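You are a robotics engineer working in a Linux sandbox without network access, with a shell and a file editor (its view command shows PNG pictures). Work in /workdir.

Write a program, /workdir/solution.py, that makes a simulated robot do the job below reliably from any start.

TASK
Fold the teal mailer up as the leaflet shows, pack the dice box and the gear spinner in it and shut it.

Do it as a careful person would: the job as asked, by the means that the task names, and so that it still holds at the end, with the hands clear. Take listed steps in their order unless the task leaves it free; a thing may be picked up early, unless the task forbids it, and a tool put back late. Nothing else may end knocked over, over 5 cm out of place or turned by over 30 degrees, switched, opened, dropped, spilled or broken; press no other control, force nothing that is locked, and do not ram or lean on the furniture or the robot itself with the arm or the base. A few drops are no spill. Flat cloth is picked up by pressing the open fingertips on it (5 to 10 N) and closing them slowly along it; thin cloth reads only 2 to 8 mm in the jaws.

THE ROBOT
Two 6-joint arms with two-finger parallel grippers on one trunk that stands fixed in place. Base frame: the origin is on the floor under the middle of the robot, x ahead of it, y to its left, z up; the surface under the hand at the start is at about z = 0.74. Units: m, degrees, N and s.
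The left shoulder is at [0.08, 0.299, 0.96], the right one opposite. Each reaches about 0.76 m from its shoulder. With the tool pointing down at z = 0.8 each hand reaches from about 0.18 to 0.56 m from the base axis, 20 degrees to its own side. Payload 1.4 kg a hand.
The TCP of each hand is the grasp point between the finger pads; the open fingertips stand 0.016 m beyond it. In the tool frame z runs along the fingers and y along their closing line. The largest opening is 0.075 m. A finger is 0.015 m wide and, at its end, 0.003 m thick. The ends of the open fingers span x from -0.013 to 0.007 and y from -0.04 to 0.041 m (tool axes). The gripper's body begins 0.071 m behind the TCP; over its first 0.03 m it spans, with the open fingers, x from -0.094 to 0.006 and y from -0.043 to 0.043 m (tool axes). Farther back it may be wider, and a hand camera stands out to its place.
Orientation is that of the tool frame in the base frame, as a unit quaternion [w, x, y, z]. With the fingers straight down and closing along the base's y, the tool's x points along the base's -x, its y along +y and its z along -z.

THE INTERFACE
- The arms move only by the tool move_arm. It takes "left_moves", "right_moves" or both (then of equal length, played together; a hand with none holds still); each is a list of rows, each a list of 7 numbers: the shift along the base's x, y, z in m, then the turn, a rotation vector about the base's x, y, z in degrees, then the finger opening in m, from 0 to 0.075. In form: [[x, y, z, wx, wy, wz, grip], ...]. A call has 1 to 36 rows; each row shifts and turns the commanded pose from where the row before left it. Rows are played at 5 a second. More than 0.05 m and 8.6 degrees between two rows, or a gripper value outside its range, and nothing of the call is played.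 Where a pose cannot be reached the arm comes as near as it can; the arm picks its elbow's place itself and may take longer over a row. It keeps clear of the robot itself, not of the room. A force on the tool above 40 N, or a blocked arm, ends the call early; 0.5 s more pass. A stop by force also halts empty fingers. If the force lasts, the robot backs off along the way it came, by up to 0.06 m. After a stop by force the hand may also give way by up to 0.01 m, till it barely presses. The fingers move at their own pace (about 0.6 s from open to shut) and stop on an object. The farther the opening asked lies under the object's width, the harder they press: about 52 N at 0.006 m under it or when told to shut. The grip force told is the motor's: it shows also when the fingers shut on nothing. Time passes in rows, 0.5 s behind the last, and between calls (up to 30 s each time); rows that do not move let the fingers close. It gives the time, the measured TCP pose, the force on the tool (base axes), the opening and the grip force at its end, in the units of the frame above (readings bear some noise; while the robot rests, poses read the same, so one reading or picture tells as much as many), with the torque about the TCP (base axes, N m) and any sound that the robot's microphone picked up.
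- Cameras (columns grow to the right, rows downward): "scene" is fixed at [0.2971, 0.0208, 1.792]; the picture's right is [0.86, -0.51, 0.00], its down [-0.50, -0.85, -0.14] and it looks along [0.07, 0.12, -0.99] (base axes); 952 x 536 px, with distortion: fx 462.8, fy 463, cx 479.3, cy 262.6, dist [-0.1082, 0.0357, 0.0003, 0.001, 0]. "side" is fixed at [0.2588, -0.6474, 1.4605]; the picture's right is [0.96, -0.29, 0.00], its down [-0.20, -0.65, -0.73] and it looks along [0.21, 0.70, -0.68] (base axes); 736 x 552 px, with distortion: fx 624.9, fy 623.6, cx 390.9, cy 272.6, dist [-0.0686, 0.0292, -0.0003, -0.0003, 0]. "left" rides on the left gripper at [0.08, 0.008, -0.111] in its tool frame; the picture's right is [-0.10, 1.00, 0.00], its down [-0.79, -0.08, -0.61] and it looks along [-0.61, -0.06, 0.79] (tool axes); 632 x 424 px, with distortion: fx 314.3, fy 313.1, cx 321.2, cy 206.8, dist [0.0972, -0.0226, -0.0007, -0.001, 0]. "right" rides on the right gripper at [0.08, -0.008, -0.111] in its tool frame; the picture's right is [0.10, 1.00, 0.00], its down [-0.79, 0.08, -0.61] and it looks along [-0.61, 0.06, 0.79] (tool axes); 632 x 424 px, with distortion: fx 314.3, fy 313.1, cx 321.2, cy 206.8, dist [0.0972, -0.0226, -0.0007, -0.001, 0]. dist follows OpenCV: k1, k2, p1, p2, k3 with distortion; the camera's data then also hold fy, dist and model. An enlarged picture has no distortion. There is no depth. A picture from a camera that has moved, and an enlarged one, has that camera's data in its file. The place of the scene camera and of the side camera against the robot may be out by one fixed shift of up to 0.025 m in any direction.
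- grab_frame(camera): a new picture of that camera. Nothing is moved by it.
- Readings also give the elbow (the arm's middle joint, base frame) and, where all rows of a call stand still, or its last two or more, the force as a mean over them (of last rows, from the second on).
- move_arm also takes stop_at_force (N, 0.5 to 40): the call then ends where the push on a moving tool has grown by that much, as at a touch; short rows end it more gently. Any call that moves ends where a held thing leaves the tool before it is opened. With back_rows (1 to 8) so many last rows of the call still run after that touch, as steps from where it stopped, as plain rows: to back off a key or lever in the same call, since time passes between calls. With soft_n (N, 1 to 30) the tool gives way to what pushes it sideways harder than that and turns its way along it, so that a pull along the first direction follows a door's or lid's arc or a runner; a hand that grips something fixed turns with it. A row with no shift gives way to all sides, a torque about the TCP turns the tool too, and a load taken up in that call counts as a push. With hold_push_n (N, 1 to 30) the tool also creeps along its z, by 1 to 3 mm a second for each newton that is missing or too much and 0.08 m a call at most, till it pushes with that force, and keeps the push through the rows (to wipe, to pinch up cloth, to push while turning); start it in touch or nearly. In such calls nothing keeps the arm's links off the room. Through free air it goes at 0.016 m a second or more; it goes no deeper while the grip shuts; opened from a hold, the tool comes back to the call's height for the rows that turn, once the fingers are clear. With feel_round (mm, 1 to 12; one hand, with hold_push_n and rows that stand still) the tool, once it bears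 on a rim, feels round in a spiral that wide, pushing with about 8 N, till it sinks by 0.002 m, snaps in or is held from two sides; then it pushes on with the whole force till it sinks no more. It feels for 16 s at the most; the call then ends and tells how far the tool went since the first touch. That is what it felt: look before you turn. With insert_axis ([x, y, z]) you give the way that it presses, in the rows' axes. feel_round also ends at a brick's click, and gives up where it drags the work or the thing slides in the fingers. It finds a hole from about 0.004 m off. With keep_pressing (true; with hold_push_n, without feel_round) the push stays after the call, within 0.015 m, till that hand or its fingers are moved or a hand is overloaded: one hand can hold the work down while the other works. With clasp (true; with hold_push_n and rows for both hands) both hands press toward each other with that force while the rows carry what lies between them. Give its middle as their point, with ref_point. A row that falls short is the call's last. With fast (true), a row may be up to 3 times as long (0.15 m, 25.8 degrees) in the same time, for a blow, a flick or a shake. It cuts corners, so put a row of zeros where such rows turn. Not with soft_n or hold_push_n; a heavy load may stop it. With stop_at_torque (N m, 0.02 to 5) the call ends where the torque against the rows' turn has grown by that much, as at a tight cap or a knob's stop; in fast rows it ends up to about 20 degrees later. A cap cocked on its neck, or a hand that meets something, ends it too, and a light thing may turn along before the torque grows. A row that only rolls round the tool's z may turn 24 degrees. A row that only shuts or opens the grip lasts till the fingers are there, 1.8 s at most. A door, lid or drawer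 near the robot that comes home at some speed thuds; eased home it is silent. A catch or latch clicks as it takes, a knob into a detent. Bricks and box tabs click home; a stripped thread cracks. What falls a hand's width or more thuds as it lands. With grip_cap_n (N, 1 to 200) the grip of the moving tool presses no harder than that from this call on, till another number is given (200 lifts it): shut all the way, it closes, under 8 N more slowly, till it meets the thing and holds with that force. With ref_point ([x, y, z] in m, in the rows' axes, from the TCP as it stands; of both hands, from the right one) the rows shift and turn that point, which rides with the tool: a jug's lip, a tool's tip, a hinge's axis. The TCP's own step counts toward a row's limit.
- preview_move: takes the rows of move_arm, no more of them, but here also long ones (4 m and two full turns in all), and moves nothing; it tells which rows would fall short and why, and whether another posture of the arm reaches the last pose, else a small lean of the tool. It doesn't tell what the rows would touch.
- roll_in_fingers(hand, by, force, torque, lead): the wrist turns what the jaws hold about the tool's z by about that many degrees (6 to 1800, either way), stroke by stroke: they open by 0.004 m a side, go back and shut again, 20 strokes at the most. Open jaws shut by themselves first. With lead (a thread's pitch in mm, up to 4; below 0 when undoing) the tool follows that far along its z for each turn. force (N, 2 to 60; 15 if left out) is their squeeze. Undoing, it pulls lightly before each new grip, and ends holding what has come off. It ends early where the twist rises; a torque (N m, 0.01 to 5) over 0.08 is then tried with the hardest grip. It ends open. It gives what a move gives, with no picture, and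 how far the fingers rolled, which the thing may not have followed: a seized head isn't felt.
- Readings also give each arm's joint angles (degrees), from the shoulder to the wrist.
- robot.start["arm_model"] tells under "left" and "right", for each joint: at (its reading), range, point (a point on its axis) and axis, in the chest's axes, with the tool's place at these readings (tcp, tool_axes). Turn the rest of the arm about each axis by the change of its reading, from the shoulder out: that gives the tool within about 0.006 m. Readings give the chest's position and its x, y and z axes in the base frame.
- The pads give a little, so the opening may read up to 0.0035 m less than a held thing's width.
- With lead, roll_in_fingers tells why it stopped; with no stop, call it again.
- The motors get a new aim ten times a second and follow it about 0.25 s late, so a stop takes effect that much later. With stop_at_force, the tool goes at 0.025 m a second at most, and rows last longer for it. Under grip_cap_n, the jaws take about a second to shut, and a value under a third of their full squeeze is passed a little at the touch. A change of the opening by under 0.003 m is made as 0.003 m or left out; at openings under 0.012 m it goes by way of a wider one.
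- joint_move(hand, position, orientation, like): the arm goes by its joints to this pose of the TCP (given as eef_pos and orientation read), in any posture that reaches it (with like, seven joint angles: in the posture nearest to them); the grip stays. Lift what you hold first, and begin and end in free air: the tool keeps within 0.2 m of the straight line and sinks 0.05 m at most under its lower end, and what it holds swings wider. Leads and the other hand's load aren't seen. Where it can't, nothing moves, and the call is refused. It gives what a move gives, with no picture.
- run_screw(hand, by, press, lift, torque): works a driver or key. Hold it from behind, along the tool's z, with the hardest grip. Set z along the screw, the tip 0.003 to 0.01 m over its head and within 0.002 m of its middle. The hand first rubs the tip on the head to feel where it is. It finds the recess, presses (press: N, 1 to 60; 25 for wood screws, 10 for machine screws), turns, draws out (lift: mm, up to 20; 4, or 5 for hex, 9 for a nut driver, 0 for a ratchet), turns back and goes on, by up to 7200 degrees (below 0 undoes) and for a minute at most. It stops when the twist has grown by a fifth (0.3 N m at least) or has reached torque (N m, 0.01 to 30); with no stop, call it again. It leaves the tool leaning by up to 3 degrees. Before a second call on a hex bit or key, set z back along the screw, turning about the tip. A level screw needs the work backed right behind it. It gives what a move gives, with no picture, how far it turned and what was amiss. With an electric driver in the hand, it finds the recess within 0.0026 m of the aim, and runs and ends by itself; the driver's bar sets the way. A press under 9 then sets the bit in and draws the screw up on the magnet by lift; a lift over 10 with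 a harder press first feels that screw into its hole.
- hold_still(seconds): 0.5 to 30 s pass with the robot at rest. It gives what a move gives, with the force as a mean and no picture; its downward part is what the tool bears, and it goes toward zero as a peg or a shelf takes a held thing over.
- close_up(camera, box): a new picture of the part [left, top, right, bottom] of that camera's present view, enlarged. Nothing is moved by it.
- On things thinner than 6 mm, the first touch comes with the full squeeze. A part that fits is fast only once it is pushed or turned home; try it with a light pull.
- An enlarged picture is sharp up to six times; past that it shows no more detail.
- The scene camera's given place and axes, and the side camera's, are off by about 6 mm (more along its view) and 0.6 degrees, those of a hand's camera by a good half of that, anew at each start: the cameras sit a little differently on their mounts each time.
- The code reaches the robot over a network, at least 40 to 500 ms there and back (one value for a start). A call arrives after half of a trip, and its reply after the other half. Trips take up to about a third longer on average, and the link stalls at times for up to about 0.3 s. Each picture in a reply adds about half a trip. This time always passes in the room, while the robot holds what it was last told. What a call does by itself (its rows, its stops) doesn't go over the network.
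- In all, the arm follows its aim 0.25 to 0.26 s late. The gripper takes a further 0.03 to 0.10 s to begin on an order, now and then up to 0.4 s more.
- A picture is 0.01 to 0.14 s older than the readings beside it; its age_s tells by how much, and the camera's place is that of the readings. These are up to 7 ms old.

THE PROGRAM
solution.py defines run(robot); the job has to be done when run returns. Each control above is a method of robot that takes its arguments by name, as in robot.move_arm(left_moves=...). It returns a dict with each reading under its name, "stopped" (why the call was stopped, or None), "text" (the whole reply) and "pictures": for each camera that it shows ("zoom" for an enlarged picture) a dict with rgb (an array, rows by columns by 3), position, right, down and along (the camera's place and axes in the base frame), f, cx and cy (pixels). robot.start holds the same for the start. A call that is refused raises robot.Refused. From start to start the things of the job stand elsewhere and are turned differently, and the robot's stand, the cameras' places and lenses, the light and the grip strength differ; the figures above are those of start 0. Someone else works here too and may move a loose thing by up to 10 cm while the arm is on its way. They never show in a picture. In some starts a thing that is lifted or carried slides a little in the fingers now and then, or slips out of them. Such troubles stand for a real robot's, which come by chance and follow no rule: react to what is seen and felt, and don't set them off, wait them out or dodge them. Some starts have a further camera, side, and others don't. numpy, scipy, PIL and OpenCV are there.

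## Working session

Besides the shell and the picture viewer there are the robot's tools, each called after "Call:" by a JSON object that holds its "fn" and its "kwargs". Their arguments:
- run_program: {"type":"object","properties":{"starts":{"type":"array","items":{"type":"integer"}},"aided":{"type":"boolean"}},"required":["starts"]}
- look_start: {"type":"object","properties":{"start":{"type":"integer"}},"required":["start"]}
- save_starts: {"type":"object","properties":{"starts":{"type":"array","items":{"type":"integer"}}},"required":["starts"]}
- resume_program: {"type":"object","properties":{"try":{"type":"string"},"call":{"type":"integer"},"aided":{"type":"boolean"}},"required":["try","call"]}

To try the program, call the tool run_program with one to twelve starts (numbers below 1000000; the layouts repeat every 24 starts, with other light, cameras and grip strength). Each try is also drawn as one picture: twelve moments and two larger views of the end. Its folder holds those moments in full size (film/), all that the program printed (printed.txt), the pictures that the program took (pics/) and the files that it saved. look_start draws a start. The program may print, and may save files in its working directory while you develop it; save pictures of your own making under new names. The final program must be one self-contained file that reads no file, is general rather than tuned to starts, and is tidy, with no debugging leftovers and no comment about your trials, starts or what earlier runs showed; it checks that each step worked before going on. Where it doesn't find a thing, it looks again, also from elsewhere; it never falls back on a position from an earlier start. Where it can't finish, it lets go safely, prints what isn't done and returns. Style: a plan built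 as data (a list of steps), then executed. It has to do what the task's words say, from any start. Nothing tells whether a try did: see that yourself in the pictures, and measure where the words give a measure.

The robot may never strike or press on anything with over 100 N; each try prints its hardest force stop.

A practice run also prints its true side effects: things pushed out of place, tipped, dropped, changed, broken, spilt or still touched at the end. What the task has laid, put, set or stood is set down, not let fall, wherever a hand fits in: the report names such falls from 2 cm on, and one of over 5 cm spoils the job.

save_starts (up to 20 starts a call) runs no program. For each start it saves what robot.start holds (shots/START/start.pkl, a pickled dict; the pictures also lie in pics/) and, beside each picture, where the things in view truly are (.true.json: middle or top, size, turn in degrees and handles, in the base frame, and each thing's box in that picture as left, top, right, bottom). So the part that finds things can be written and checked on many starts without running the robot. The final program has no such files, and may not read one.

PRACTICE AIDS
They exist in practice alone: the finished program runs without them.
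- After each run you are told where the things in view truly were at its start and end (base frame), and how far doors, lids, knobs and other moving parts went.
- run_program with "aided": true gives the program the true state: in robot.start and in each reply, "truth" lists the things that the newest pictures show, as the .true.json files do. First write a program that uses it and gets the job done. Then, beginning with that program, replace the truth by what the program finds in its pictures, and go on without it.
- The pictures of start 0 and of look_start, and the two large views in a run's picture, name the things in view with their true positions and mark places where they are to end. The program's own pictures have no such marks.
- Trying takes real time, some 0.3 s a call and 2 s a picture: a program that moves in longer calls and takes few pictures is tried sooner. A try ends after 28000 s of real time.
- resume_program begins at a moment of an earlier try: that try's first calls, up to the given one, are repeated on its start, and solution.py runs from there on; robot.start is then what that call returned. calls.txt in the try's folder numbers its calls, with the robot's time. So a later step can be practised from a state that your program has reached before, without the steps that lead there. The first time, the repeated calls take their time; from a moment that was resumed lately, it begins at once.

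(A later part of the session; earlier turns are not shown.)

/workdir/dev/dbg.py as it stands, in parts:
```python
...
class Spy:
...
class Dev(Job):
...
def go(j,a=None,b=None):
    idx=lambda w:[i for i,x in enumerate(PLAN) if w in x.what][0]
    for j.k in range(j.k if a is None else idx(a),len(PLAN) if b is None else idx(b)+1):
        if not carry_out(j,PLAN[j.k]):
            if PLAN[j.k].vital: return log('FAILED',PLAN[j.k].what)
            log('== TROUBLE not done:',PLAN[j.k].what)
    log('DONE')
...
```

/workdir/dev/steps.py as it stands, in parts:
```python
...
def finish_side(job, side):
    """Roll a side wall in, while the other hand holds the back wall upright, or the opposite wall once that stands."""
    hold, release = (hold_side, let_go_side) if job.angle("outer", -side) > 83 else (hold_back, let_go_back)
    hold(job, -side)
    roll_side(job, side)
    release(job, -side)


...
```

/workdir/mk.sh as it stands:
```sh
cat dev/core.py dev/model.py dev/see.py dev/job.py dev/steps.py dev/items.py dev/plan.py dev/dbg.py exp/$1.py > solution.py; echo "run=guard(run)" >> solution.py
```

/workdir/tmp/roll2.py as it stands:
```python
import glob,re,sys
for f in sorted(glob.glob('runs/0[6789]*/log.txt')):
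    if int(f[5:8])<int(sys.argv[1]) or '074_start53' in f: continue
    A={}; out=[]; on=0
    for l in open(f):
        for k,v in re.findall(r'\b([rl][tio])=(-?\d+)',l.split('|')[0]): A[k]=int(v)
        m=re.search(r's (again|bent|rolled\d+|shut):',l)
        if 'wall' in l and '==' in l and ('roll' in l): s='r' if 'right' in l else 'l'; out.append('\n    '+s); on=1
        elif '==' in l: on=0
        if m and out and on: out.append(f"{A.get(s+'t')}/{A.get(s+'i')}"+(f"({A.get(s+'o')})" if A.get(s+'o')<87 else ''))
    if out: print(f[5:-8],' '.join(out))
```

Call:
{"fn": "run_program", "kwargs": {"starts": [101,115,97,99,100,102]}}

```text
start 101: the program ran to its end; ended at 1196 s after 576 calls; force stops 0; side effects: none; picture: runs/080_start101/film.png
truly, at the start (base frame, m): teal mailer middle [0.438, 0.014, 0.741], turned -119.0 degrees; dice box middle [0.403, -0.302, 0.749], turned -179.0 degrees; teal mailer inside top [0.442, 0.012, 0.743], turned -119.0 degrees; gear spinner middle [0.409, 0.218, 0.748], turned -177.0 degrees; teal mailer right inner wall middle [0.351, -0.145, 0.741], turned to -0.0 degrees (shut 90.0, open 0.0); teal mailer right wall top middle [0.367, -0.116, 0.741], turned to -0.0 degrees (shut 90.0, open 0.0); teal mailer right outer wall middle [0.383, -0.086, 0.741], turned to -0.0 degrees (shut 90.0, open 0.0); teal mailer right back ear middle [0.459, -0.115, 0.741], turned to 0.0 degrees (shut 90.0, open 0.0); teal mailer right front ear middle [0.318, -0.037, 0.741], turned to -0.0 degrees (shut 90.0, open 0.0); teal mailer right lid wing middle [0.535, -0.147, 0.741], turned to 0.0 degrees (shut 90.0, open 0.0); teal mailer back wall middle [0.51, -0.026, 0.741], turned to -0.0 degrees (shut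 90.0, open 0.0); teal mailer front wall middle [0.366, 0.053, 0.741], turned to 0.0 degrees (shut 90.0, open 0.0); teal mailer lid middle [0.58, -0.065, 0.741], turned to -0.0 degrees (shut 90.0, open 0.0); teal mailer tuck flap middle [0.648, -0.102, 0.741], turned to -0.0 degrees (shut 90.0, open 0.0); teal mailer left back ear middle [0.558, 0.065, 0.741], turned to 0.0 degrees (shut 90.0, open 0.0); teal mailer left outer wall middle [0.493, 0.114, 0.741], turned to -0.0 degrees (shut 90.0, open 0.0)
truly, at the end (base frame, m): teal mailer middle [0.422, 0.003, 0.741], turned -89.0 degrees; dice box middle [0.429, -0.019, 0.752], turned 179.0 degrees; teal mailer inside top [0.426, 0.003, 0.743], turned -89.0 degrees; gear spinner middle [0.434, 0.031, 0.751], turned 168.0 degrees; teal mailer right wall top middle [0.424, -0.077, 0.802], turned to 94.7 degrees (shut 90.0, open 0.0); teal mailer left wall top middle [0.421, 0.083, 0.802], turned to 93.3 degrees (shut 90.0, open 0.0); teal mailer right front ear middle [0.395, -0.078, 0.771], turned to 89.4 degrees (shut 90.0, open 0.0); teal mailer right outer wall middle [0.424, -0.08, 0.772], turned to 89.6 degrees (shut 90.0, open 0.0); teal mailer left front ear middle [0.392, 0.083, 0.771], turned to 89.4 degrees (shut 90.0, open 0.0); teal mailer left outer wall middle [0.421, 0.087, 0.772], turned to 89.6 degrees (shut 90.0, open 0.0); teal mailer right lid wing middle [0.425, -0.065, 0.778], turned to 99.8 degrees (shut 90.0, open 0.0); teal mailer right inner wall middle [0.424, -0.073, 0.772], turned to 84.6 degrees (shut 90.0, open 0.0); teal mailer left inner wall middle [0.421, 0.079, 0.772], turned to 86.0 degrees (shut 90.0, open 0.0); teal mailer left lid wing middle [0.422, 0.071, 0.778], turned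 to 100.3 degrees (shut 90.0, open 0.0); teal mailer right back ear middle [0.452, -0.077, 0.77], turned to 89.5 degrees (shut 90.0, open 0.0); teal mailer left back ear middle [0.449, 0.084, 0.77], turned to 89.5 degrees (shut 90.0, open 0.0)
truly, parts that move: teal mailer right inner wall turns from 90 (shut) to 0 (open) degrees: -0 at the start, -0 to 107.8 on the way, 84.6 at the end; teal mailer right wall top turns from 90 (shut) to 0 (open) degrees: -0 at the start, -1.5 to 96 on the way, 94.7 at the end; teal mailer right outer wall turns from 90 (shut) to 0 (open) degrees: -0 at the start, -0.2 to 102.4 on the way, 89.6 at the end; teal mailer right back ear turns from 90 (shut) to 0 (open) degrees: 0 at the start, 0 to 160.7 on the way, 89.5 at the end; teal mailer right front ear turns from 90 (shut) to 0 (open) degrees: -0 at the start, -16.3 to 164.8 on the way, 89.4 at the end; teal mailer right lid wing turns from 90 (shut) to 0 (open) degrees: 0 at the start, 0 to 172 on the way, 99.8 at the end; teal mailer back wall turns from 90 (shut) to 0 (open) degrees: -0 at the start, -0 to 130.5 on the way, 91.2 at the end; teal mailer front wall turns from 90 (shut) to 0 (open) degrees: 0 at the start, 0 to 142.2 on the way, 89.3 at the end
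0 s: find the flat mailer
96 s: set the gear spinner aside
118 s: set the dice box aside
140 s: turn the flat mailer toward the hands
154 s: turn the flat mailer toward the hands
167 s: tip a wing up
189 s: fold the back wall up
248 s: slide the mailer clear of the table's edge
265 s: tip the front wall up
285 s: fold the front wall up
336 s: draw the mailer to where both hands reach it
354 s: fold the left ears in
409 s: fold the right ears in
476 s: tip the right wall up
502 s: tip the right wall up
523 s: fold the right wall up
571 s: push the front wall upright
617 s: roll the right wall in
659 s: press the right wall's tab into its slot
685 s: tip the left wall up
716 s: fold the left wall up
764 s: roll the left wall in
826 s: press the left wall's tab into its slot
857 s: pack the gear spinner
901 s: draw the mailer to where both hands reach it
918 s: pack the dice box
946 s: slide the gear spinner clear of the lid's flaps
973 s: draw the mailer to where both hands reach it
991 s: fold the right wing
1034 s: fold the left wing
1082 s: fold the tuck flap
1119 s: shut the lid
1160 s: press the lid home
The mailer is folded, packed and shut.

start 115: the program ran to its end; ended at 1219 s after 643 calls; force stops 0; side effects: none; picture: runs/080_start115/film.png
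truly, at the start (base frame, m): teal mailer middle [0.512, -0.184, 0.741], turned 66.0 degrees; dice box middle [0.615, -0.467, 0.749], turned -5.0 degrees; teal mailer inside top [0.509, -0.183, 0.743], turned 66.0 degrees; gear spinner middle [0.413, 0.067, 0.748], turned -147.0 degrees; teal mailer left inner wall middle [0.437, -0.349, 0.741], turned to -0.0 degrees (shut 90.0, open 0.0); teal mailer left wall top middle [0.451, -0.319, 0.741], turned to -0.0 degrees (shut 90.0, open 0.0)
truly, at the end (base frame, m): teal mailer middle [0.411, -0.001, 0.741], turned -93.0 degrees; dice box middle [0.417, -0.024, 0.752], turned -4.0 degrees; teal mailer inside top [0.415, -0.001, 0.743], turned -93.0 degrees; gear spinner middle [0.426, 0.025, 0.751], turned -146.0 degrees; teal mailer left wall top middle [0.416, 0.079, 0.802], turned to 93.5 degrees (shut 90.0, open 0.0); teal mailer right wall top middle [0.406, -0.081, 0.802], turned to 94.7 degrees (shut 90.0, open 0.0); teal mailer left front ear middle [0.387, 0.081, 0.771], turned to 89.5 degrees (shut 90.0, open 0.0); teal mailer left outer wall middle [0.416, 0.082, 0.772], turned to 89.6 degrees (shut 90.0, open 0.0); teal mailer left lid wing middle [0.417, 0.067, 0.778], turned to 100.2 degrees (shut 90.0, open 0.0); teal mailer left inner wall middle [0.416, 0.075, 0.772], turned to 85.8 degrees (shut 90.0, open 0.0); teal mailer right front ear middle [0.377, -0.079, 0.771], turned to 89.5 degrees (shut 90.0, open 0.0); teal mailer right outer wall middle [0.406, -0.084, 0.772], turned to 89.6 degrees (shut 90.0, open 0.0); teal mailer right inner wall middle [0.406, -0.077, 0.772], turned to 84.6 degrees (shut 90.0, open 0.0); teal mailer right lid wing middle [0.408, -0.069, 0.778], turned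 to 99.8 degrees (shut 90.0, open 0.0); teal mailer left back ear middle [0.444, 0.077, 0.77], turned to 89.5 degrees (shut 90.0, open 0.0); teal mailer right back ear middle [0.435, -0.083, 0.77], turned to 89.5 degrees (shut 90.0, open 0.0)
truly, parts that move: teal mailer left inner wall turns from 90 (shut) to 0 (open) degrees: -0 at the start, -0 to 106.7 on the way, 85.8 at the end; teal mailer left wall top turns from 90 (shut) to 0 (open) degrees: -0 at the start, -0.8 to 98.3 on the way, 93.5 at the end; teal mailer left back ear turns from 90 (shut) to 0 (open) degrees: 0 at the start, -1.3 to 160.3 on the way, 89.5 at the end; teal mailer left outer wall turns from 90 (shut) to 0 (open) degrees: -0 at the start, -0.1 to 90.4 on the way, 89.6 at the end; teal mailer left lid wing turns from 90 (shut) to 0 (open) degrees: 0 at the start, -2.3 to 172 on the way, 100.2 at the end; teal mailer left front ear turns from 90 (shut) to 0 (open) degrees: -0 at the start, -19.7 to 166.1 on the way, 89.5 at the end; teal mailer back wall turns from 90 (shut) to 0 (open) degrees: -0 at the start, -0 to 135.3 on the way, 91.2 at the end; teal mailer lid turns from 90 (shut) to 0 (open) degrees: -0 at the start, -40.8 to 91.5 on the way, 91.5 at the end
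0 s: find the flat mailer
102 s: set the gear spinner aside
132 s: turn the flat mailer toward the hands
149 s: turn the flat mailer toward the hands
163 s: turn the flat mailer toward the hands
177 s: turn the flat mailer toward the hands
190 s: turn the flat mailer toward the hands
203 s: turn the flat mailer toward the hands
216 s: turn the flat mailer toward the hands
228 s: turn the flat mailer toward the hands
241 s: tip a wing up
262 s: fold the back wall up
319 s: slide the mailer clear of the table's edge
333 s: tip the front wall up
352 s: fold the front wall up
401 s: draw the mailer to where both hands reach it
419 s: fold the left ears in
470 s: fold the right ears in
531 s: tip the right wall up
554 s: tip the right wall up
574 s: fold the right wall up
614 s: push the front wall upright
655 s: roll the right wall in
698 s: press the right wall's tab into its slot
729 s: draw the mailer to where both hands reach it
755 s: tip the left wall up
776 s: tip the left wall up
801 s: fold the left wall up
846 s: roll the left wall in
903 s: press the left wall's tab into its slot
932 s: pack the gear spinner
972 s: pack the dice box
1000 s: slide the gear spinner clear of the lid's flaps
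1024 s: fold the right wing
1070 s: fold the left wing
1115 s: fold the tuck flap
1152 s: shut the lid
1187 s: press the lid home
The mailer is folded, packed and shut.

start 97: the program ran to its end; ended at 1102 s after 597 calls; force stops 0; side effects: none; picture: runs/080_start97/film.png
truly, at the start (base frame, m): teal mailer middle [0.463, 0.024, 0.741], turned -43.0 degrees; dice box middle [0.417, -0.259, 0.749], turned 50.0 degrees; teal mailer inside top [0.466, 0.027, 0.743], turned -43.0 degrees; gear spinner middle [0.497, 0.301, 0.748], turned -79.0 degrees; teal mailer left lid wing middle [0.505, 0.207, 0.741], turned to 0.0 degrees (shut 90.0, open 0.0); teal mailer left inner wall middle [0.331, 0.147, 0.741], turned to -0.0 degrees (shut 90.0, open 0.0)
truly, at the end (base frame, m): teal mailer middle [0.414, -0.005, 0.741], turned -91.0 degrees; dice box middle [0.421, -0.031, 0.752], turned 0.0 degrees; teal mailer inside top [0.418, -0.005, 0.743], turned -91.0 degrees; gear spinner middle [0.42, 0.019, 0.751], turned -103.0 degrees; teal mailer right wall top middle [0.413, -0.086, 0.802], turned to 94.7 degrees (shut 90.0, open 0.0); teal mailer left wall top middle [0.415, 0.075, 0.802], turned to 93.3 degrees (shut 90.0, open 0.0); teal mailer right front ear middle [0.383, -0.085, 0.771], turned to 89.5 degrees (shut 90.0, open 0.0); teal mailer right outer wall middle [0.413, -0.089, 0.772], turned to 89.6 degrees (shut 90.0, open 0.0); teal mailer left front ear middle [0.385, 0.075, 0.771], turned to 89.5 degrees (shut 90.0, open 0.0); teal mailer right lid wing middle [0.414, -0.073, 0.778], turned to 100.3 degrees (shut 90.0, open 0.0); teal mailer right inner wall middle [0.413, -0.082, 0.772], turned to 84.6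 degrees (shut 90.0, open 0.0); teal mailer left outer wall middle [0.415, 0.078, 0.772], turned to 89.6 degrees (shut 90.0, open 0.0); teal mailer left inner wall middle [0.415, 0.071, 0.772], turned to 86.0 degrees (shut 90.0, open 0.0); teal mailer left lid wing middle [0.416, 0.063, 0.778], turned to 99.6 degrees (shut 90.0, open 0.0); teal mailer right back ear middle [0.441, -0.086, 0.77], turned to 89.5 degrees (shut 90.0, open 0.0); teal mailer left back ear middle [0.443, 0.074, 0.77], turned to 89.5 degrees (shut 90.0, open 0.0)
truly, parts that move: teal mailer left lid wing turns from 90 (shut) to 0 (open) degrees: 0 at the start, 0 to 172 on the way, 99.6 at the end; teal mailer left inner wall turns from 90 (shut) to 0 (open) degrees: -0 at the start, -0.3 to 105.4 on the way, 86 at the end; teal mailer left wall top turns from 90 (shut) to 0 (open) degrees: -0 at the start, -0 to 98.2 on the way, 93.3 at the end; teal mailer left back ear turns from 90 (shut) to 0 (open) degrees: 0 at the start, -1.6 to 166.8 on the way, 89.5 at the end; teal mailer left outer wall turns from 90 (shut) to 0 (open) degrees: -0 at the start, -0.1 to 90.4 on the way, 89.6 at the end; teal mailer left front ear turns from 90 (shut) to 0 (open) degrees: -0 at the start, -12.1 to 168.6 on the way, 89.5 at the end; teal mailer front wall turns from 90 (shut) to 0 (open) degrees: 0 at the start, 0 to 140.7 on the way, 89.2 at the end; teal mailer back wall turns from 90 (shut) to 0 (open) degrees: -0 at the start, -0 to 135.7 on the way, 91.2 at the end
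0 s: find the flat mailer
78 s: set the gear spinner aside
97 s: set the dice box aside
115 s: turn the flat mailer toward the hands
128 s: turn the flat mailer toward the hands
140 s: tip a wing up
160 s: fold the back wall up
215 s: slide the mailer clear of the table's edge
229 s: tip the front wall up
247 s: fold the front wall up
296 s: draw the mailer to where both hands reach it
314 s: fold the left ears in
364 s: fold the right ears in
422 s: tip the right wall up
443 s: tip the right wall up
462 s: fold the right wall up
501 s: push the front wall upright
540 s: roll the right wall in
578 s: press the right wall's tab into its slot
601 s: tip the left wall up
624 s: tip the left wall up
644 s: fold the left wall up
684 s: roll the left wall in
736 s: press the left wall's tab into its slot
768 s: pack the gear spinner
809 s: pack the dice box
  broken off: the dice box has met something
837 s: draw the mailer to where both hands reach it
852 s: pack the dice box
884 s: slide the gear spinner clear of the lid's flaps
907 s: fold the right wing
950 s: fold the left wing
993 s: fold the tuck flap
1029 s: shut the lid
1066 s: press the lid home
The mailer is folded, packed and shut.

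start 99: the program ran to its end; ended at 1202 s after 605 calls; force stops 0; side effects: none; picture: runs/080_start99/film.png
truly, at the start (base frame, m): teal mailer middle [0.394, -0.114, 0.741], turned -21.0 degrees; dice box middle [0.349, -0.495, 0.749], turned 150.0 degrees; teal mailer inside top [0.396, -0.11, 0.743], turned -21.0 degrees; gear spinner middle [0.383, 0.191, 0.748], turned -100.0 degrees; teal mailer left back ear middle [0.327, -0.002, 0.741], turned to 0.0 degrees (shut 90.0, open 0.0); teal mailer left wall top middle [0.256, -0.061, 0.741], turned to -0.0 degrees (shut 90.0, open 0.0); teal mailer left inner wall middle [0.225, -0.049, 0.741], turned to -0.0 degrees (shut 90.0, open 0.0); teal mailer left outer wall middle [0.288, -0.073, 0.741], turned to -0.0 degrees (shut 90.0, open 0.0); teal mailer left lid wing middle [0.364, 0.072, 0.741], turned to 0.0 degrees (shut 90.0, open 0.0); teal mailer back wall middle [0.424, -0.037, 0.741], turned to -0.0 degrees (shut 90.0, open 0.0); teal mailer left front ear middle [0.27, -0.153, 0.741], turned to -0.0 degrees (shut 90.0, open 0.0); teal mailer lid middle [0.452, 0.038, 0.741], turned to -0.0 degrees (shut 90.0, open 0.0); teal mailer front wall middle [0.365, -0.19, 0.741], turned to 0.0 degrees (shut 90.0, open 0.0); teal mailer tuck flap middle [0.479, 0.11, 0.741], turned to -0.0 degrees (shut 90.0, open 0.0); teal mailer right back ear middle [0.519, -0.075, 0.741], turned to 0.0 degrees (shut 90.0, open 0.0); teal mailer right lid wing middle [0.54, 0.005, 0.741], turned to 0.0 degrees (shut 90.0, open 0.0)
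truly, at the end (base frame, m): teal mailer middle [0.418, 0.006, 0.741], turned -91.0 degrees; dice box middle [0.42, -0.021, 0.752], turned -179.0 degrees; teal mailer inside top [0.422, 0.006, 0.743], turned -91.0 degrees; gear spinner middle [0.428, 0.029, 0.751], turned -108.0 degrees; teal mailer left wall top middle [0.419, 0.086, 0.802], turned to 93.5 degrees (shut 90.0, open 0.0); teal mailer right wall top middle [0.416, -0.074, 0.802], turned to 94.8 degrees (shut 90.0, open 0.0); teal mailer left front ear middle [0.39, 0.087, 0.771], turned to 89.5 degrees (shut 90.0, open 0.0); teal mailer right front ear middle [0.387, -0.074, 0.771], turned to 89.5 degrees (shut 90.0, open 0.0); teal mailer right outer wall middle [0.416, -0.078, 0.772], turned to 89.6 degrees (shut 90.0, open 0.0); teal mailer left outer wall middle [0.419, 0.09, 0.772], turned to 89.6 degrees (shut 90.0, open 0.0); teal mailer right inner wall middle [0.416, -0.07, 0.772], turned to 84.5 degrees (shut 90.0, open 0.0); teal mailer left lid wing middle [0.42, 0.074, 0.778], turned to 100.4 degrees (shut 90.0, open 0.0); teal mailer left inner wall middle [0.419, 0.082, 0.772], turned to 85.8 degrees (shut 90.0, open 0.0); teal mailer right lid wing middle [0.418, -0.062, 0.778], turned to 100.5 degrees (shut 90.0, open 0.0); teal mailer right back ear middle [0.445, -0.075, 0.77], turned to 89.5 degrees (shut 90.0, open 0.0); teal mailer left back ear middle [0.447, 0.086, 0.77], turned to 89.5 degrees (shut 90.0, open 0.0)
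truly, parts that move: teal mailer left back ear turns from 90 (shut) to 0 (open) degrees: 0 at the start, -1.1 to 164.1 on the way, 89.5 at the end; teal mailer left wall top turns from 90 (shut) to 0 (open) degrees: -0 at the start, -0 to 98.3 on the way, 93.5 at the end; teal mailer left inner wall turns from 90 (shut) to 0 (open) degrees: -0 at the start, -0.2 to 109.7 on the way, 85.8 at the end; teal mailer left outer wall turns from 90 (shut) to 0 (open) degrees: -0 at the start, -0.1 to 90.4 on the way, 89.6 at the end; teal mailer left lid wing turns from 90 (shut) to 0 (open) degrees: 0 at the start, -0.2 to 172 on the way, 100.4 at the end; teal mailer back wall turns from 90 (shut) to 0 (open) degrees: -0 at the start, -0 to 135.1 on the way, 91.2 at the end; teal mailer left front ear turns from 90 (shut) to 0 (open) degrees: -0 at the start, -16 to 163.9 on the way, 89.5 at the end; teal mailer lid turns from 90 (shut) to 0 (open) degrees: -0 at the start, -42.3 to 91.5 on the way, 91.5 at the end
0 s: find the flat mailer
92 s: set the gear spinner aside
113 s: turn the flat mailer toward the hands
127 s: turn the flat mailer toward the hands
141 s: turn the flat mailer toward the hands
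155 s: turn the flat mailer toward the hands
168 s: tip a wing up
189 s: fold the back wall up
246 s: slide the mailer clear of the table's edge
262 s: tip the front wall up
279 s: fold the front wall up
328 s: draw the mailer to where both hands reach it
345 s: fold the left ears in
398 s: fold the right ears in
459 s: fold the right ears in
513 s: tip the right wall up
536 s: tip the right wall up
557 s: fold the right wall up
599 s: push the front wall upright
639 s: roll the right wall in
679 s: press the right wall's tab into its slot
710 s: tip the left wall up
740 s: tip the left wall up
762 s: fold the left wall up
806 s: roll the left wall in
862 s: press the left wall's tab into its slot
892 s: pack the gear spinner
931 s: pack the dice box
961 s: slide the gear spinner clear of the lid's flaps
985 s: draw the mailer to where both hands reach it
1002 s: fold the right wing
1047 s: fold the left wing
1095 s: fold the tuck flap
1132 s: shut the lid
1170 s: press the lid home
The mailer is folded, packed and shut.

start 100: the program ran to its end; ended at 1057 s after 514 calls; force stops 0; side effects: none; picture: runs/080_start100/film.png
truly, at the start (base frame, m): teal mailer middle [0.479, -0.07, 0.741], turned -35.0 degrees; dice box middle [0.435, -0.306, 0.749], turned -131.0 degrees; teal mailer inside top [0.481, -0.067, 0.743], turned -35.0 degrees; gear spinner middle [0.339, 0.243, 0.748], turned 61.0 degrees; teal mailer left inner wall middle [0.331, 0.035, 0.741], turned to -0.0 degrees (shut 90.0, open 0.0); teal mailer left wall top middle [0.358, 0.016, 0.741], turned to -0.0 degrees (shut 90.0, open 0.0); teal mailer left outer wall middle [0.386, -0.004, 0.741], turned to -0.0 degrees (shut 90.0, open 0.0); teal mailer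 left back ear middle [0.442, 0.055, 0.741], turned to 0.0 degrees (shut 90.0, open 0.0); teal mailer left lid wing middle [0.496, 0.117, 0.741], turned to 0.0 degrees (shut 90.0, open 0.0); teal mailer left front ear middle [0.349, -0.076, 0.741], turned to -0.0 degrees (shut 90.0, open 0.0); teal mailer back wall middle [0.526, -0.003, 0.741], turned to -0.0 degrees (shut 90.0, open 0.0); teal mailer lid middle [0.573, 0.063, 0.741], turned to -0.0 degrees (shut 90.0, open 0.0); teal mailer front wall middle [0.432, -0.136, 0.741], turned to 0.0 degrees (shut 90.0, open 0.0); teal mailer tuck flap middle [0.617, 0.125, 0.741], turned to -0.0 degrees (shut 90.0, open 0.0); teal mailer right back ear middle [0.609, -0.063, 0.741], turned to 0.0 degrees (shut 90.0, open 0.0); teal mailer right lid wing middle [0.65, 0.008, 0.741], turned to 0.0 degrees (shut 90.0, open 0.0)
truly, at the end (base frame, m): teal mailer middle [0.463, -0.021, 0.793], turned -85.0 degrees; dice box middle [0.426, -0.456, 0.749], turned 179.0 degrees; teal mailer inside top [0.465, -0.021, 0.789], turned -85.0 degrees; gear spinner middle [0.425, 0.46, 0.748], turned 103.0 degrees; teal mailer right front ear middle [0.496, -0.098, 0.824], turned to 89.9 degrees (shut 90.0, open 0.0); teal mailer left front ear middle [0.482, 0.061, 0.824], turned to 90.3 degrees (shut 90.0, open 0.0); teal mailer right outer wall middle [0.5, -0.102, 0.795], turned to 89.6 degrees (shut 90.0, open 0.0); teal mailer left wall top middle [0.502, 0.107, 0.797], turned to -0.8 degrees (shut 90.0, open 0.0); teal mailer right inner wall middle [0.5, -0.094, 0.795], turned to 86.5 degrees (shut 90.0, open 0.0); teal mailer left outer wall middle [0.478, 0.083, 0.795], turned to 51.3 degrees (shut 90.0, open 0.0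); teal mailer front wall middle [0.488, -0.019, 0.847], turned to 90.4 degrees (shut 90.0, open 0.0); teal mailer right wall top middle [0.53, -0.096, 0.798], turned to 92.8 degrees (shut 90.0, open 0.0); teal mailer left inner wall middle [0.529, 0.092, 0.8], turned to 78.9 degrees (shut 90.0, open 0.0); teal mailer right back ear middle [0.501, -0.098, 0.767], turned to 89.9 degrees (shut 90.0, open 0.0); teal mailer left back ear middle [0.487, 0.061, 0.767], turned to 91.5 degrees (shut 90.0, open 0.0); teal mailer right lid wing middle [0.586, -0.105, 0.745], turned to -0.0 degrees (shut 90.0, open 0.0)
truly, parts that move: teal mailer left inner wall turns from 90 (shut) to 0 (open) degrees: -0 at the start, -0 to 135.2 on the way, 78.9 at the end; teal mailer left wall top turns from 90 (shut) to 0 (open) degrees: -0 at the start, -15.4 to 61 on the way, -0.8 at the end; teal mailer left outer wall turns from 90 (shut) to 0 (open) degrees: -0 at the start, -0.1 to 90.5 on the way, 51.3 at the end; teal mailer left back ear turns from 90 (shut) to 0 (open) degrees: 0 at the start, -4.2 to 161.5 on the way, 91.5 at the end; teal mailer left lid wing turns from 90 (shut) to 0 (open) degrees: 0 at the start, -0.6 to 33.3 on the way, 8.3 at the end; teal mailer left front ear turns from 90 (shut) to 0 (open) degrees: -0 at the start, -22.6 to 161.6 on the way, 90.3 at the end; teal mailer back wall turns from 90 (shut) to 0 (open) degrees: -0 at the start, -0 to 137.7 on the way, 90.4 at the end; teal mailer lid turns from 90 (shut) to 0 (open) degrees: -0 at the start, -25.5 to 3.9 on the way, -11.5 at the end
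0 s: find the flat mailer
80 s: set the gear spinner aside
99 s: set the dice box aside
119 s: turn the flat mailer toward the hands
132 s: turn the flat mailer toward the hands
145 s: turn the flat mailer toward the hands
156 s: tip a wing up
176 s: fold the back wall up
232 s: slide the mailer clear of the table's edge
247 s: tip the front wall up
266 s: fold the front wall up
313 s: draw the mailer to where both hands reach it
329 s: fold the left ears in
380 s: fold the right ears in
435 s: tip the right wall up
458 s: tip the right wall up
474 s: fold the right wall up
513 s: push the front wall upright
556 s: roll the right wall in
595 s: press the right wall's tab into its slot
623 s: draw the mailer to where both hands reach it
644 s: tip the left wall up
664 s: tip the left wall up
687 s: fold the left wall up
731 s: roll the left wall in
789 s: roll the left wall in
853 s: roll the left wall in
  broken off: the left wall does not roll in
Stopped: the mailer cannot be made out
Not done: roll the left wall in; press the left wall's tab into its slot; pack the gear spinner; pack the dice box; slide the gear spinner clear of the lid's flaps; slide the dice box clear of the lid's flaps; fold the right wing; fold the left wing; fold the tuck flap; shut the lid; press the lid home

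start 102: the program ran to its end; ended at 1067 s after 577 calls; force stops 0; side effects: none; picture: runs/080_start102/film.png
truly, at the start (base frame, m): teal mailer middle [0.41, 0.023, 0.741], turned -26.0 degrees; dice box middle [0.319, -0.271, 0.749], turned -147.0 degrees; teal mailer inside top [0.412, 0.027, 0.743], turned -26.0 degrees; gear spinner middle [0.432, 0.367, 0.748], turned -152.0 degrees; teal mailer front wall middle [0.375, -0.05, 0.741], turned to 0.0 degrees (shut 90.0, open 0.0); teal mailer left front ear middle [0.283, -0.005, 0.741], turned to -0.0 degrees (shut 90.0, open 0.0); teal mailer right front ear middle [0.467, -0.094, 0.741], turned to -0.0 degrees (shut 90.0, open 0.0); teal mailer left back ear middle [0.353, 0.14, 0.741], turned to 0.0 degrees (shut 90.0, open 0.0); teal mailer left wall top middle [0.277, 0.088, 0.741], turned to -0.0 degrees (shut 90.0, open 0.0); teal mailer left outer wall middle [0.307, 0.073, 0.741], turned to -0.0 degrees (shut 90.0, open 0.0); teal mailer left inner wall middle [0.247, 0.102, 0.741], turned to -0.0 degrees (shut 90.0, open 0.0); teal mailer left lid wing middle [0.396, 0.211, 0.741], turned to 0.0 degrees (shut 90.0, open 0.0); teal mailer back wall middle [0.446, 0.097, 0.741], turned to -0.0 degrees (shut 90.0, open 0.0); teal mailer right outer wall middle [0.513, -0.026, 0.741], turned to -0.0 degrees (shut 90.0, open 0.0); teal mailer lid middle [0.481, 0.17, 0.741], turned to -0.0 degrees (shut 90.0, open 0.0); teal mailer right wall top middle [0.543, -0.041, 0.741], turned to -0.0 degrees (shut 90.0, open 0.0)
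truly, at the end (base frame, m): teal mailer middle [0.423, 0.009, 0.741], turned -88.0 degrees; dice box middle [0.431, -0.016, 0.752], turned -178.0 degrees; teal mailer inside top [0.427, 0.009, 0.743], turned -88.0 degrees; gear spinner middle [0.43, 0.034, 0.751], turned 173.0 degrees; teal mailer left wall top middle [0.421, 0.089, 0.802], turned to 93.5 degrees (shut 90.0, open 0.0); teal mailer right wall top middle [0.425, -0.072, 0.802], turned to 92.9 degrees (shut 90.0, open 0.0); teal mailer left front ear middle [0.392, 0.088, 0.771], turned to 89.4 degrees (shut 90.0, open 0.0); teal mailer left outer wall middle [0.421, 0.092, 0.772], turned to 89.6 degrees (shut 90.0, open 0.0); teal mailer right front ear middle [0.396, -0.072, 0.771], turned to 89.4 degrees (shut 90.0, open 0.0); teal mailer left lid wing middle [0.422, 0.077, 0.778], turned to 99.7 degrees (shut 90.0, open 0.0); teal mailer left inner wall middle [0.421, 0.085, 0.772], turned to 85.8 degrees (shut 90.0, open 0.0); teal mailer right outer wall middle [0.425, -0.075, 0.772], turned to 89.6 degrees (shut 90.0, open 0.0); teal mailer right inner wall middle [0.425, -0.068, 0.772], turned to 86.4 degrees (shut 90.0, open 0.0); teal mailer right lid wing middle [0.426, -0.06, 0.778], turned to 99.6 degrees (shut 90.0, open 0.0); teal mailer left back ear middle [0.449, 0.089, 0.77], turned to 89.5 degrees (shut 90.0, open 0.0); teal mailer right back ear middle [0.454, -0.071, 0.77], turned to 89.5 degrees (shut 90.0, open 0.0)
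truly, parts that move: teal mailer front wall turns from 90 (shut) to 0 (open) degrees: 0 at the start, 0 to 145.2 on the way, 89.3 at the end; teal mailer left front ear turns from 90 (shut) to 0 (open) degrees: -0 at the start, -24.4 to 165.1 on the way, 89.4 at the end; teal mailer right front ear turns from 90 (shut) to 0 (open) degrees: -0 at the start, -24.4 to 165.4 on the way, 89.4 at the end; teal mailer left back ear turns from 90 (shut) to 0 (open) degrees: 0 at the start, -1.1 to 164.2 on the way, 89.5 at the end; teal mailer left wall top turns from 90 (shut) to 0 (open) degrees: -0 at the start, -0 to 98.5 on the way, 93.5 at the end; teal mailer left outer wall turns from 90 (shut) to 0 (open) degrees: -0 at the start, -0.1 to 90.4 on the way, 89.6 at the end; teal mailer left inner wall turns from 90 (shut) to 0 (open) degrees: -0 at the start, -0.3 to 106.8 on the way, 85.8 at the end; teal mailer left lid wing turns from 90 (shut) to 0 (open) degrees: 0 at the start, 0 to 172 on the way, 99.7 at the end
0 s: find the flat mailer
86 s: set the gear spinner aside
104 s: set the dice box aside
123 s: turn the flat mailer toward the hands
135 s: turn the flat mailer toward the hands
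147 s: turn the flat mailer toward the hands
158 s: tip a wing up
178 s: fold the back wall up
233 s: slide the mailer clear of the table's edge
248 s: tip the front wall up
268 s: fold the front wall up
316 s: draw the mailer to where both hands reach it
332 s: fold the left ears in
381 s: fold the right ears in
439 s: tip the right wall up
462 s: fold the right wall up
501 s: push the front wall upright
538 s: roll the right wall in
577 s: press the right wall's tab into its slot
604 s: draw the mailer to where both hands reach it
623 s: tip the left wall up
642 s: tip the left wall up
661 s: fold the left wall up
700 s: roll the left wall in
751 s: press the left wall's tab into its slot
778 s: pack the gear spinner
816 s: pack the dice box
842 s: slide the gear spinner clear of the lid's flaps
865 s: fold the right wing
909 s: fold the left wing
954 s: fold the tuck flap
993 s: shut the lid
1028 s: press the lid home
The mailer is folded, packed and shut.
```

```bash
cd /workdir && cat > exp/g3.py <<'E'
def run(robot):
    j=Dev(Spy(robot)); go(j,None,'fold the left wall up'); finish_side(j,-1)
E
sh mk.sh g3
```

```text
(no output)
```

Call:
{"fn": "save_starts", "kwargs": {"starts": [100]}}

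```text
shots/100: start.pkl, pics/000_scene.true.json, pics/000_right.true.json, pics/000_left.true.json, pics/000_side.true.json
```

Call:
{"fn": "run_program", "kwargs": {"starts": [100], "aided": true}}

```text
start 100: the program ran to its end; ended at 773 s after 425 calls; force stops 0; side effects: none; picture: runs/082_start100/film.png
truly, at the start (base frame, m): teal mailer middle [0.479, -0.07, 0.741], turned -35.0 degrees; dice box middle [0.435, -0.306, 0.749], turned -131.0 degrees; teal mailer inside top [0.481, -0.067, 0.743], turned -35.0 degrees; gear spinner middle [0.339, 0.243, 0.748], turned 61.0 degrees; teal mailer left inner wall middle [0.331, 0.035, 0.741], turned to -0.0 degrees (shut 90.0, open 0.0); teal mailer left wall top middle [0.358, 0.016, 0.741], turned to -0.0 degrees (shut 90.0, open 0.0); teal mailer left outer wall middle [0.386, -0.004, 0.741], turned to -0.0 degrees (shut 90.0, open 0.0); teal mailer left back ear middle [0.442, 0.055, 0.741], turned to 0.0 degrees (shut 90.0, open 0.0); teal mailer left lid wing middle [0.496, 0.117, 0.741], turned to 0.0 degrees (shut 90.0, open 0.0); teal mailer left front ear middle [0.349, -0.076, 0.741], turned to -0.0 degrees (shut 90.0, open 0.0); teal mailer back wall middle [0.526, -0.003, 0.741], turned to -0.0 degrees (shut 90.0, open 0.0); teal mailer lid middle [0.573, 0.063, 0.741], turned to -0.0 degrees (shut 90.0, open 0.0); teal mailer front wall middle [0.432, -0.136, 0.741], turned to 0.0 degrees (shut 90.0, open 0.0); teal mailer tuck flap middle [0.617, 0.125, 0.741], turned to -0.0 degrees (shut 90.0, open 0.0); teal mailer right back ear middle [0.609, -0.063, 0.741], turned to 0.0 degrees (shut 90.0, open 0.0); teal mailer right lid wing middle [0.65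, 0.008, 0.741], turned to 0.0 degrees (shut 90.0, open 0.0)
truly, at the end (base frame, m): teal mailer middle [0.428, 0.008, 0.741], turned -89.0 degrees; dice box middle [0.428, -0.456, 0.749], turned 178.0 degrees; teal mailer inside top [0.432, 0.008, 0.743], turned -89.0 degrees; gear spinner middle [0.427, 0.459, 0.748], turned 103.0 degrees; teal mailer left lid wing middle [0.486, 0.103, 0.852], turned to 5.8 degrees (shut 90.0, open 0.0); teal mailer left wall top middle [0.427, 0.088, 0.803], turned to 80.9 degrees (shut 90.0, open 0.0); teal mailer right wall top middle [0.43, -0.072, 0.802], turned to 93.6 degrees (shut 90.0, open 0.0); teal mailer right lid wing middle [0.491, -0.085, 0.852], turned to 0.1 degrees (shut 90.0, open 0.0); teal mailer left front ear middle [0.398, 0.087, 0.771], turned to 89.4 degrees (shut 90.0, open 0.0); teal mailer right front ear middle [0.4, -0.073, 0.771], turned to 89.4 degrees (shut 90.0, open 0.0); teal mailer left outer wall middle [0.427, 0.091, 0.772], turned to 89.6 degrees (shut 90.0, open 0.0); teal mailer right outer wall middle [0.43, -0.076, 0.772], turned to 89.6 degrees (shut 90.0, open 0.0); teal mailer left inner wall middle [0.427, 0.084, 0.774], turned to 98.4 degrees (shut 90.0, open 0.0); teal mailer right inner wall middle [0.43, -0.069, 0.772], turned to 85.8 degrees (shut 90.0, open 0.0); teal mailer left back ear middle [0.456, 0.088, 0.771], turned to 89.4 degrees (shut 90.0, open 0.0); teal mailer right back ear middle [0.459, -0.072, 0.771], turned to 89.4 degrees (shut 90.0, open 0.0)
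truly, parts that move: teal mailer left inner wall turns from 90 (shut) to 0 (open) degrees: -0 at the start, -0 to 104.2 on the way, 98.4 at the end; teal mailer left wall top turns from 90 (shut) to 0 (open) degrees: -0 at the start, -0.2 to 98.4 on the way, 80.9 at the end; teal mailer left outer wall turns from 90 (shut) to 0 (open) degrees: -0 at the start, -0.1 to 90.4 on the way, 89.6 at the end; teal mailer left back ear turns from 90 (shut) to 0 (open) degrees: 0 at the start, -0.4 to 161.5 on the way, 89.4 at the end; teal mailer left lid wing turns from 90 (shut) to 0 (open) degrees: 0 at the start, -0.7 to 32.5 on the way, 5.8 at the end; teal mailer left front ear turns from 90 (shut) to 0 (open) degrees: -0 at the start, -22.9 to 160.6 on the way, 89.4 at the end; teal mailer back wall turns from 90 (shut) to 0 (open) degrees: -0 at the start, -0 to 134.5 on the way, 88.9 at the end; teal mailer lid turns from 90 (shut) to 0 (open) degrees: -0 at the start, -21.5 to 3.9 on the way, -9.1 at the end
0 s: find the flat mailer
79 s: set the gear spinner aside
97 s: set the dice box aside
117 s: turn the flat mailer toward the hands
131 s: turn the flat mailer toward the hands
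143 s: turn the flat mailer toward the hands
155 s: tip a wing up
175 s: fold the back wall up
231 s: slide the mailer clear of the table's edge
245 s: tip the front wall up
264 s: fold the front wall up
311 s: draw the mailer to where both hands reach it
328 s: fold the left ears in
379 s: fold the right ears in
436 s: tip the right wall up
459 s: tip the right wall up
481 s: fold the right wall up
525 s: push the front wall upright
566 s: roll the right wall in
606 s: press the right wall's tab into its slot
637 s: draw the mailer to where both hands reach it
661 s: tip the left wall up
681 s: fold the left wall up
```

```bash
cd /workdir && d=$(ls -d runs/08*_start100 | tail -1); echo $d; python3 tmp/roll2.py 81; grep -v '^$' $d/log.txt | tail -28 | cut -c1-140
```

```text
runs/082_start100
082_start100 
    r 8/25 37/39 55/40 68/40 91/40 98/45 98/58 86/80 74/106
[370] == draw the mailer to where both hands reach it
[374] 659s carried:  | d0,6,0[(1, 0)]
[378] 661s SEE 423,-0,-90 rt=95(-7) ri=84(+8)
[378] == tip the left wall up
[387] 681s SEE 422,4,-90 li=9 rt=95(-7) ri=84(+8)
[387] == fold the left wall up
[391] 695s side held: ri=86 li=9 back=88 lo=0 | d-2,0,0[(1, 0)] R(75,-13,45) F(-2,-1,16) w9 L(201,-25,56) F(0,0,1) w74
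[393] 697s table at -0.8:  | d-2,-1,0[(1, 0)] L(192,-26,25) F(0,-1,4) w74
[394] 699s under [202.9 -22.7   0.1]:  | d-2,-1,0[(1, 0)] L(174,-23,26) F(-1,2,-1) w74
[395] 702s up: li=21 lt=9 | d-1,-1,0[(1, 1)] L(90,-22,130) F(-1,1,0) w74
[396] 704s in: lt=2 li=12 lo=30 | d-1,-1,0[(1, 0)] L(106,-3,50) F(-2,-2,2) w74
41>44 f2.0 r54; 60>58 f1.5 r54; 74>74 f1.8 r53; 90>91 f1.9 r53; 104>92 f1.8 r53; 104>93 f3.5 r54; 
[403] 713s stop: lo=90 lfe=90 lbe=90 lw=6 | d-1,0,0[(2, 1)] L(53,0,81) F(-7,-2,2) w75
[409] 724s SEE 423,5,-90 lfe=90 lbe=90 lo=49 rt=94(-6) ri=86(+6)
DONE
[412] 744s side held: rt=94 lid=-9 | d-2,-1,1[(1, 0)]
[414] 750s again: lt=9 li=20 | d-2,-1,1[(1, 0)] L(95,-11,76) F(-1,-2,2) w74
[415] 751s bent: lt=37 li=30 | d-2,-1,1 L(74,-10,58) F(0,0,4) w75
[416] 752s rolled175: lt=64 | d-2,-1,1 L(65,-10,51) F(-1,1,1) w59
[417] 754s rolled193: lt=81 li=29 | d-2,-1,1 L(64,-12,44) F(-1,1,2) w56
[418] 755s rolled213: lt=98 li=32 lo=88 | d-2,-1,1 L(68,-12,35) F(-1,-1,2) w47
[419] 756s rolled230: li=47 | d-2,-1,1 L(70,-12,30) F(0,-1,3) w38
[420] 757s rolled245: li=60 | d-2,-1,1 L(73,-11,25) F(1,0,2) w28
[421] 759s rolled260: li=82 lt=84 | d-2,-1,1
[422] 762s shut: li=104 lo=90 lt=76 | d-3,0,1[(1, 0)] L(80,-10,24) F(-1,0,2) w8
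   !! 423 move_arm  heard: click
[423] 765s slid: li=99 lt=81 | d-3,1,1 L(77,-7,20) F(0,-1,14) w9 [[464.0, -9.0], [-451.0, 7.0]]
[424] 769s side: rt=95 li=98 | d-3,1,1[(1, 0)]
```

```bash
cd /workdir && cat tmp/at.py; python3 tmp/at.py 080_start100:664 080_start100:687 080_start100:731 080_start100:789
```

```text
import sys,glob,json,re
from PIL import Image
# pictures of the see nearest before the given robot times
rows=[]
for spec in sys.argv[1:]:
    d,t=spec.split(':'); d=glob.glob(f'runs/{d}*')[0]; t=float(t)
    calls=[l.split() for l in open(d+'/calls.txt') if re.match(r'\d',l)]
    shots=[c for c in calls if c[3] in('close_up','grab_frame')]
    pics=sorted(glob.glob(d+'/pics/*.png')+glob.glob(d+'/pics/*.jpg'),key=lambda f:int(re.search(r'/(\d+)_',f[f.index('pics'):])[1]))
    pics=pics[len(pics)-len(shots):] if len(pics)>=len(shots) else pics
    k=max(i for i,c in enumerate(shots) if float(c[1])<=t+1); print(d,len(shots),len(pics),shots[k][:2],pics[k])
    rows.append([Image.open(f).convert('RGB') for f in pics[k-2:k+1]])
W,H=400,290; im=Image.new('RGB',(3*W,H*len(rows)))
for r,row in enumerate(rows):
    for c,p in enumerate(row): p.thumbnail((W,H)); im.paste(p,(c*W,r*H))
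im.save('tmp/a.png')
runs/080_start100 135 135 ['387', '664.9'] runs/080_start100/pics/430_zoom.png
runs/080_start100 135 135 ['396', '687.6'] runs/080_start100/pics/440_zoom.png
runs/080_start100 135 135 ['419', '731.9'] runs/080_start100/pics/464_zoom.png
runs/080_start100 135 135 ['440', '789.5'] runs/080_start100/pics/486_zoom.png
```

View /workdir/tmp/a.png

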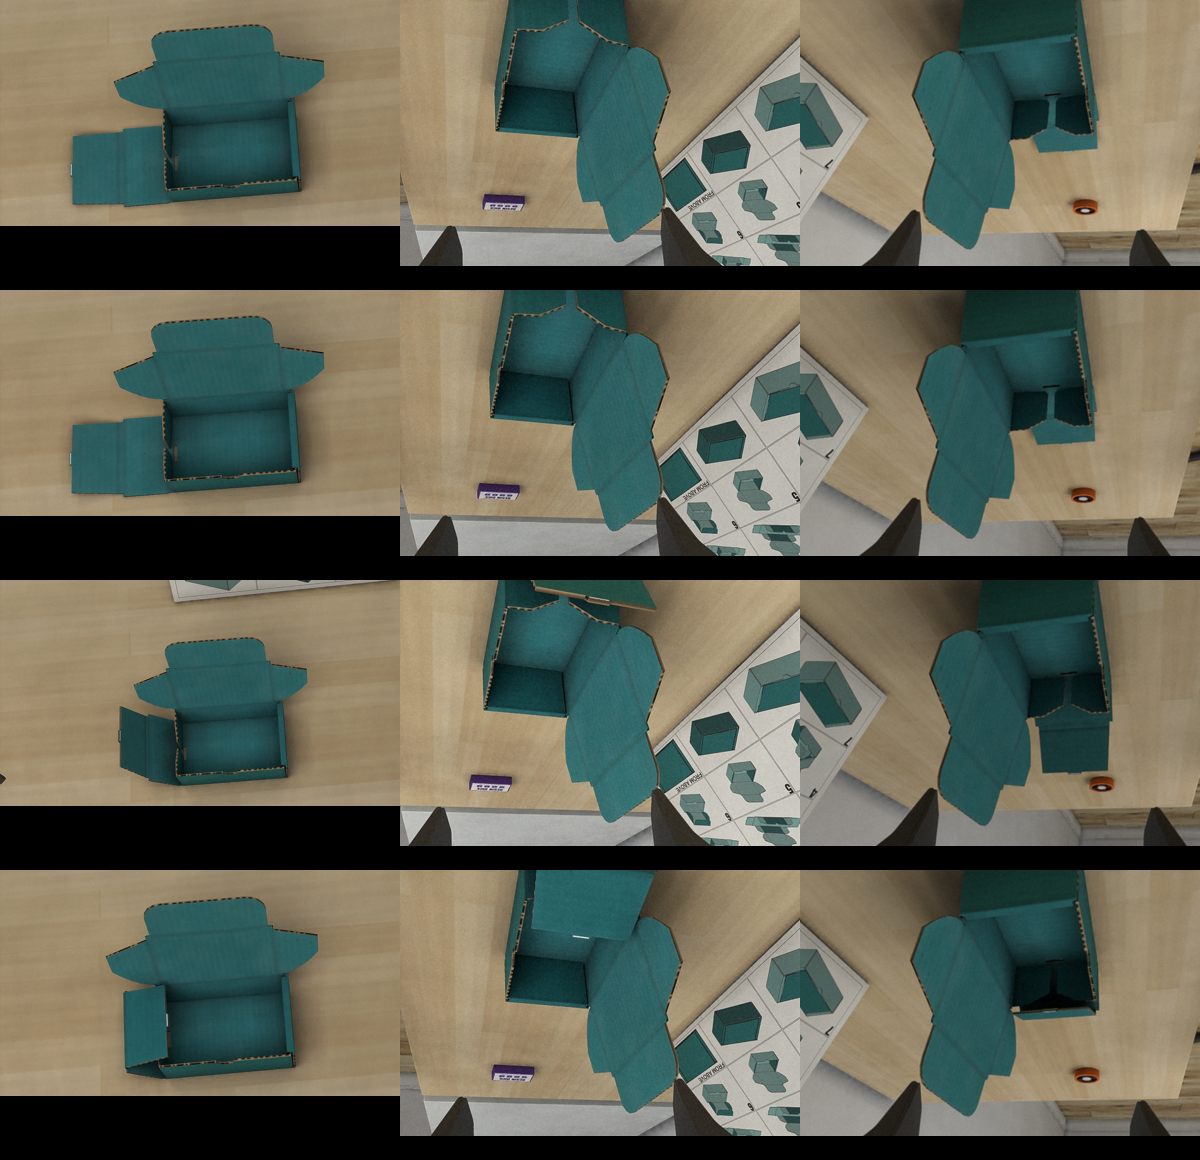

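```bash
cd /workdir && awk '$1>=419 && $1<=466 {printf "%s:%s:%s ", $1,$2,substr($4,1,4)}' runs/080_start100/calls.txt; echo; awk '$1>=409 && $1<=425 {printf "%s:%s:%s ", $1,$2,substr($4,1,4)}' runs/082_start100/calls.txt; echo; ls runs/080_start100/film; sed -n 1,200p dev/see.py | grep -n "^def \|\"\"\"" | head -40
```

```text
419:731.9:clos 420:752.0:move 421:755.1:move 422:756.1:move 423:759.6:move 424:761.8:move 425:763.0:move 426:764.0:move 427:765.3:move 428:766.5:move 429:767.5:move 430:768.9:move 431:769.7:move 432:772.6:move 433:775.9:move 434:779.1:move 435:783.1:move 436:787.2:move 437:789.0:move 438:789.1:clos 439:789.3:clos 440:789.5:clos 441:805.6:move 442:808.8:move 443:810.0:move 444:813.5:move 445:815.7:move 446:817.1:move 447:818.4:move 448:819.6:move 449:820.6:move 450:821.5:move 451:822.3:move 452:824.7:move 453:826.4:move 454:828.8:move 455:830.4:move 456:832.8:move 457:836.2:move 458:839.5:move 459:843.0:move 460:847.2:move 461:851.4:move 462:853.3:move 463:853.4:clos 464:853.6:clos 465:853.8:clos 466:869.1:move 
409:724.2:clos 410:740.5:move 411:743.5:move 412:744.5:move 413:747.9:move 414:750.2:move 415:751.4:move 416:752.4:move 417:753.8:move 418:755.0:move 419:756.0:move 420:757.4:move 421:758.7:move 422:761.6:move 423:764.9:move 424:768.8:move 425:773.0:move 
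00_0s.png
01_54s.png
02_88s.png
03_131s.png
04_205s.png
05_289s.png
06_443s.png
07_593s.png
08_752s.png
09_947s.png
10_982s.png
11_1057s.png
5:def panel_rims():
6:    """Points on the panels' rims with their panel, their direction and whether the card is cut there; and the panels as rasters."""
26:def carried_by(crease, name):
33:def panel_stack(pose, angles):
37:def first_hit(stack, eye, points):
38:    """How far the first card lies along the rays from eye through the points, as a share of the points' distance."""
49:def visible_rims(view, stack):
50:    """The rim points at which this view should show teal ending, at the card's outline or at a cut edge:
51:    their places, pixels, outward normals, panels, and the pixels that a millimetre takes there."""
77:def teal_ends(view, pixels, normals, reach):
78:    """How far along each normal the teal ends, in pixels; nan where it does not."""
88:def likeness(views, pose, angles):
89:    """How well the views bear out this shape: by the teal that it covers and by the rims that are where it has them."""
105:def fit_shape(views, pose, angles, pose_spread, spreads, view_spreads, reaches):
106:    """Fit the mailer's pose, its crease angles and the views' poses to the rims; reaches are in mm.
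107:    Gives the pose, the angles, their uncertainty and, for each panel, how many rim points fit and how many there are."""
137:def scan_creases(views, pose, angles, spreads, ranges):
138:    """Try these creases through their ranges, twice over, and keep the angles that the views bear out best."""
154:def measure(views, pose, angles, spreads):
155:    """The mailer's shape near the expected one, with its likeness to the views and the share of its rim that fits them."""
168:def table_map(view, image, cell=3 * MM, z=TABLE):
169:    """An image of the view as seen from straight above, over the whole work area: rows run along x, columns along y."""
174:def search_mailer(view, pose, angles, turns):
175:    """The pose, turned by one of turns and shifted anywhere on the table, at which the mailer's outline covers the most teal, and how much."""
```

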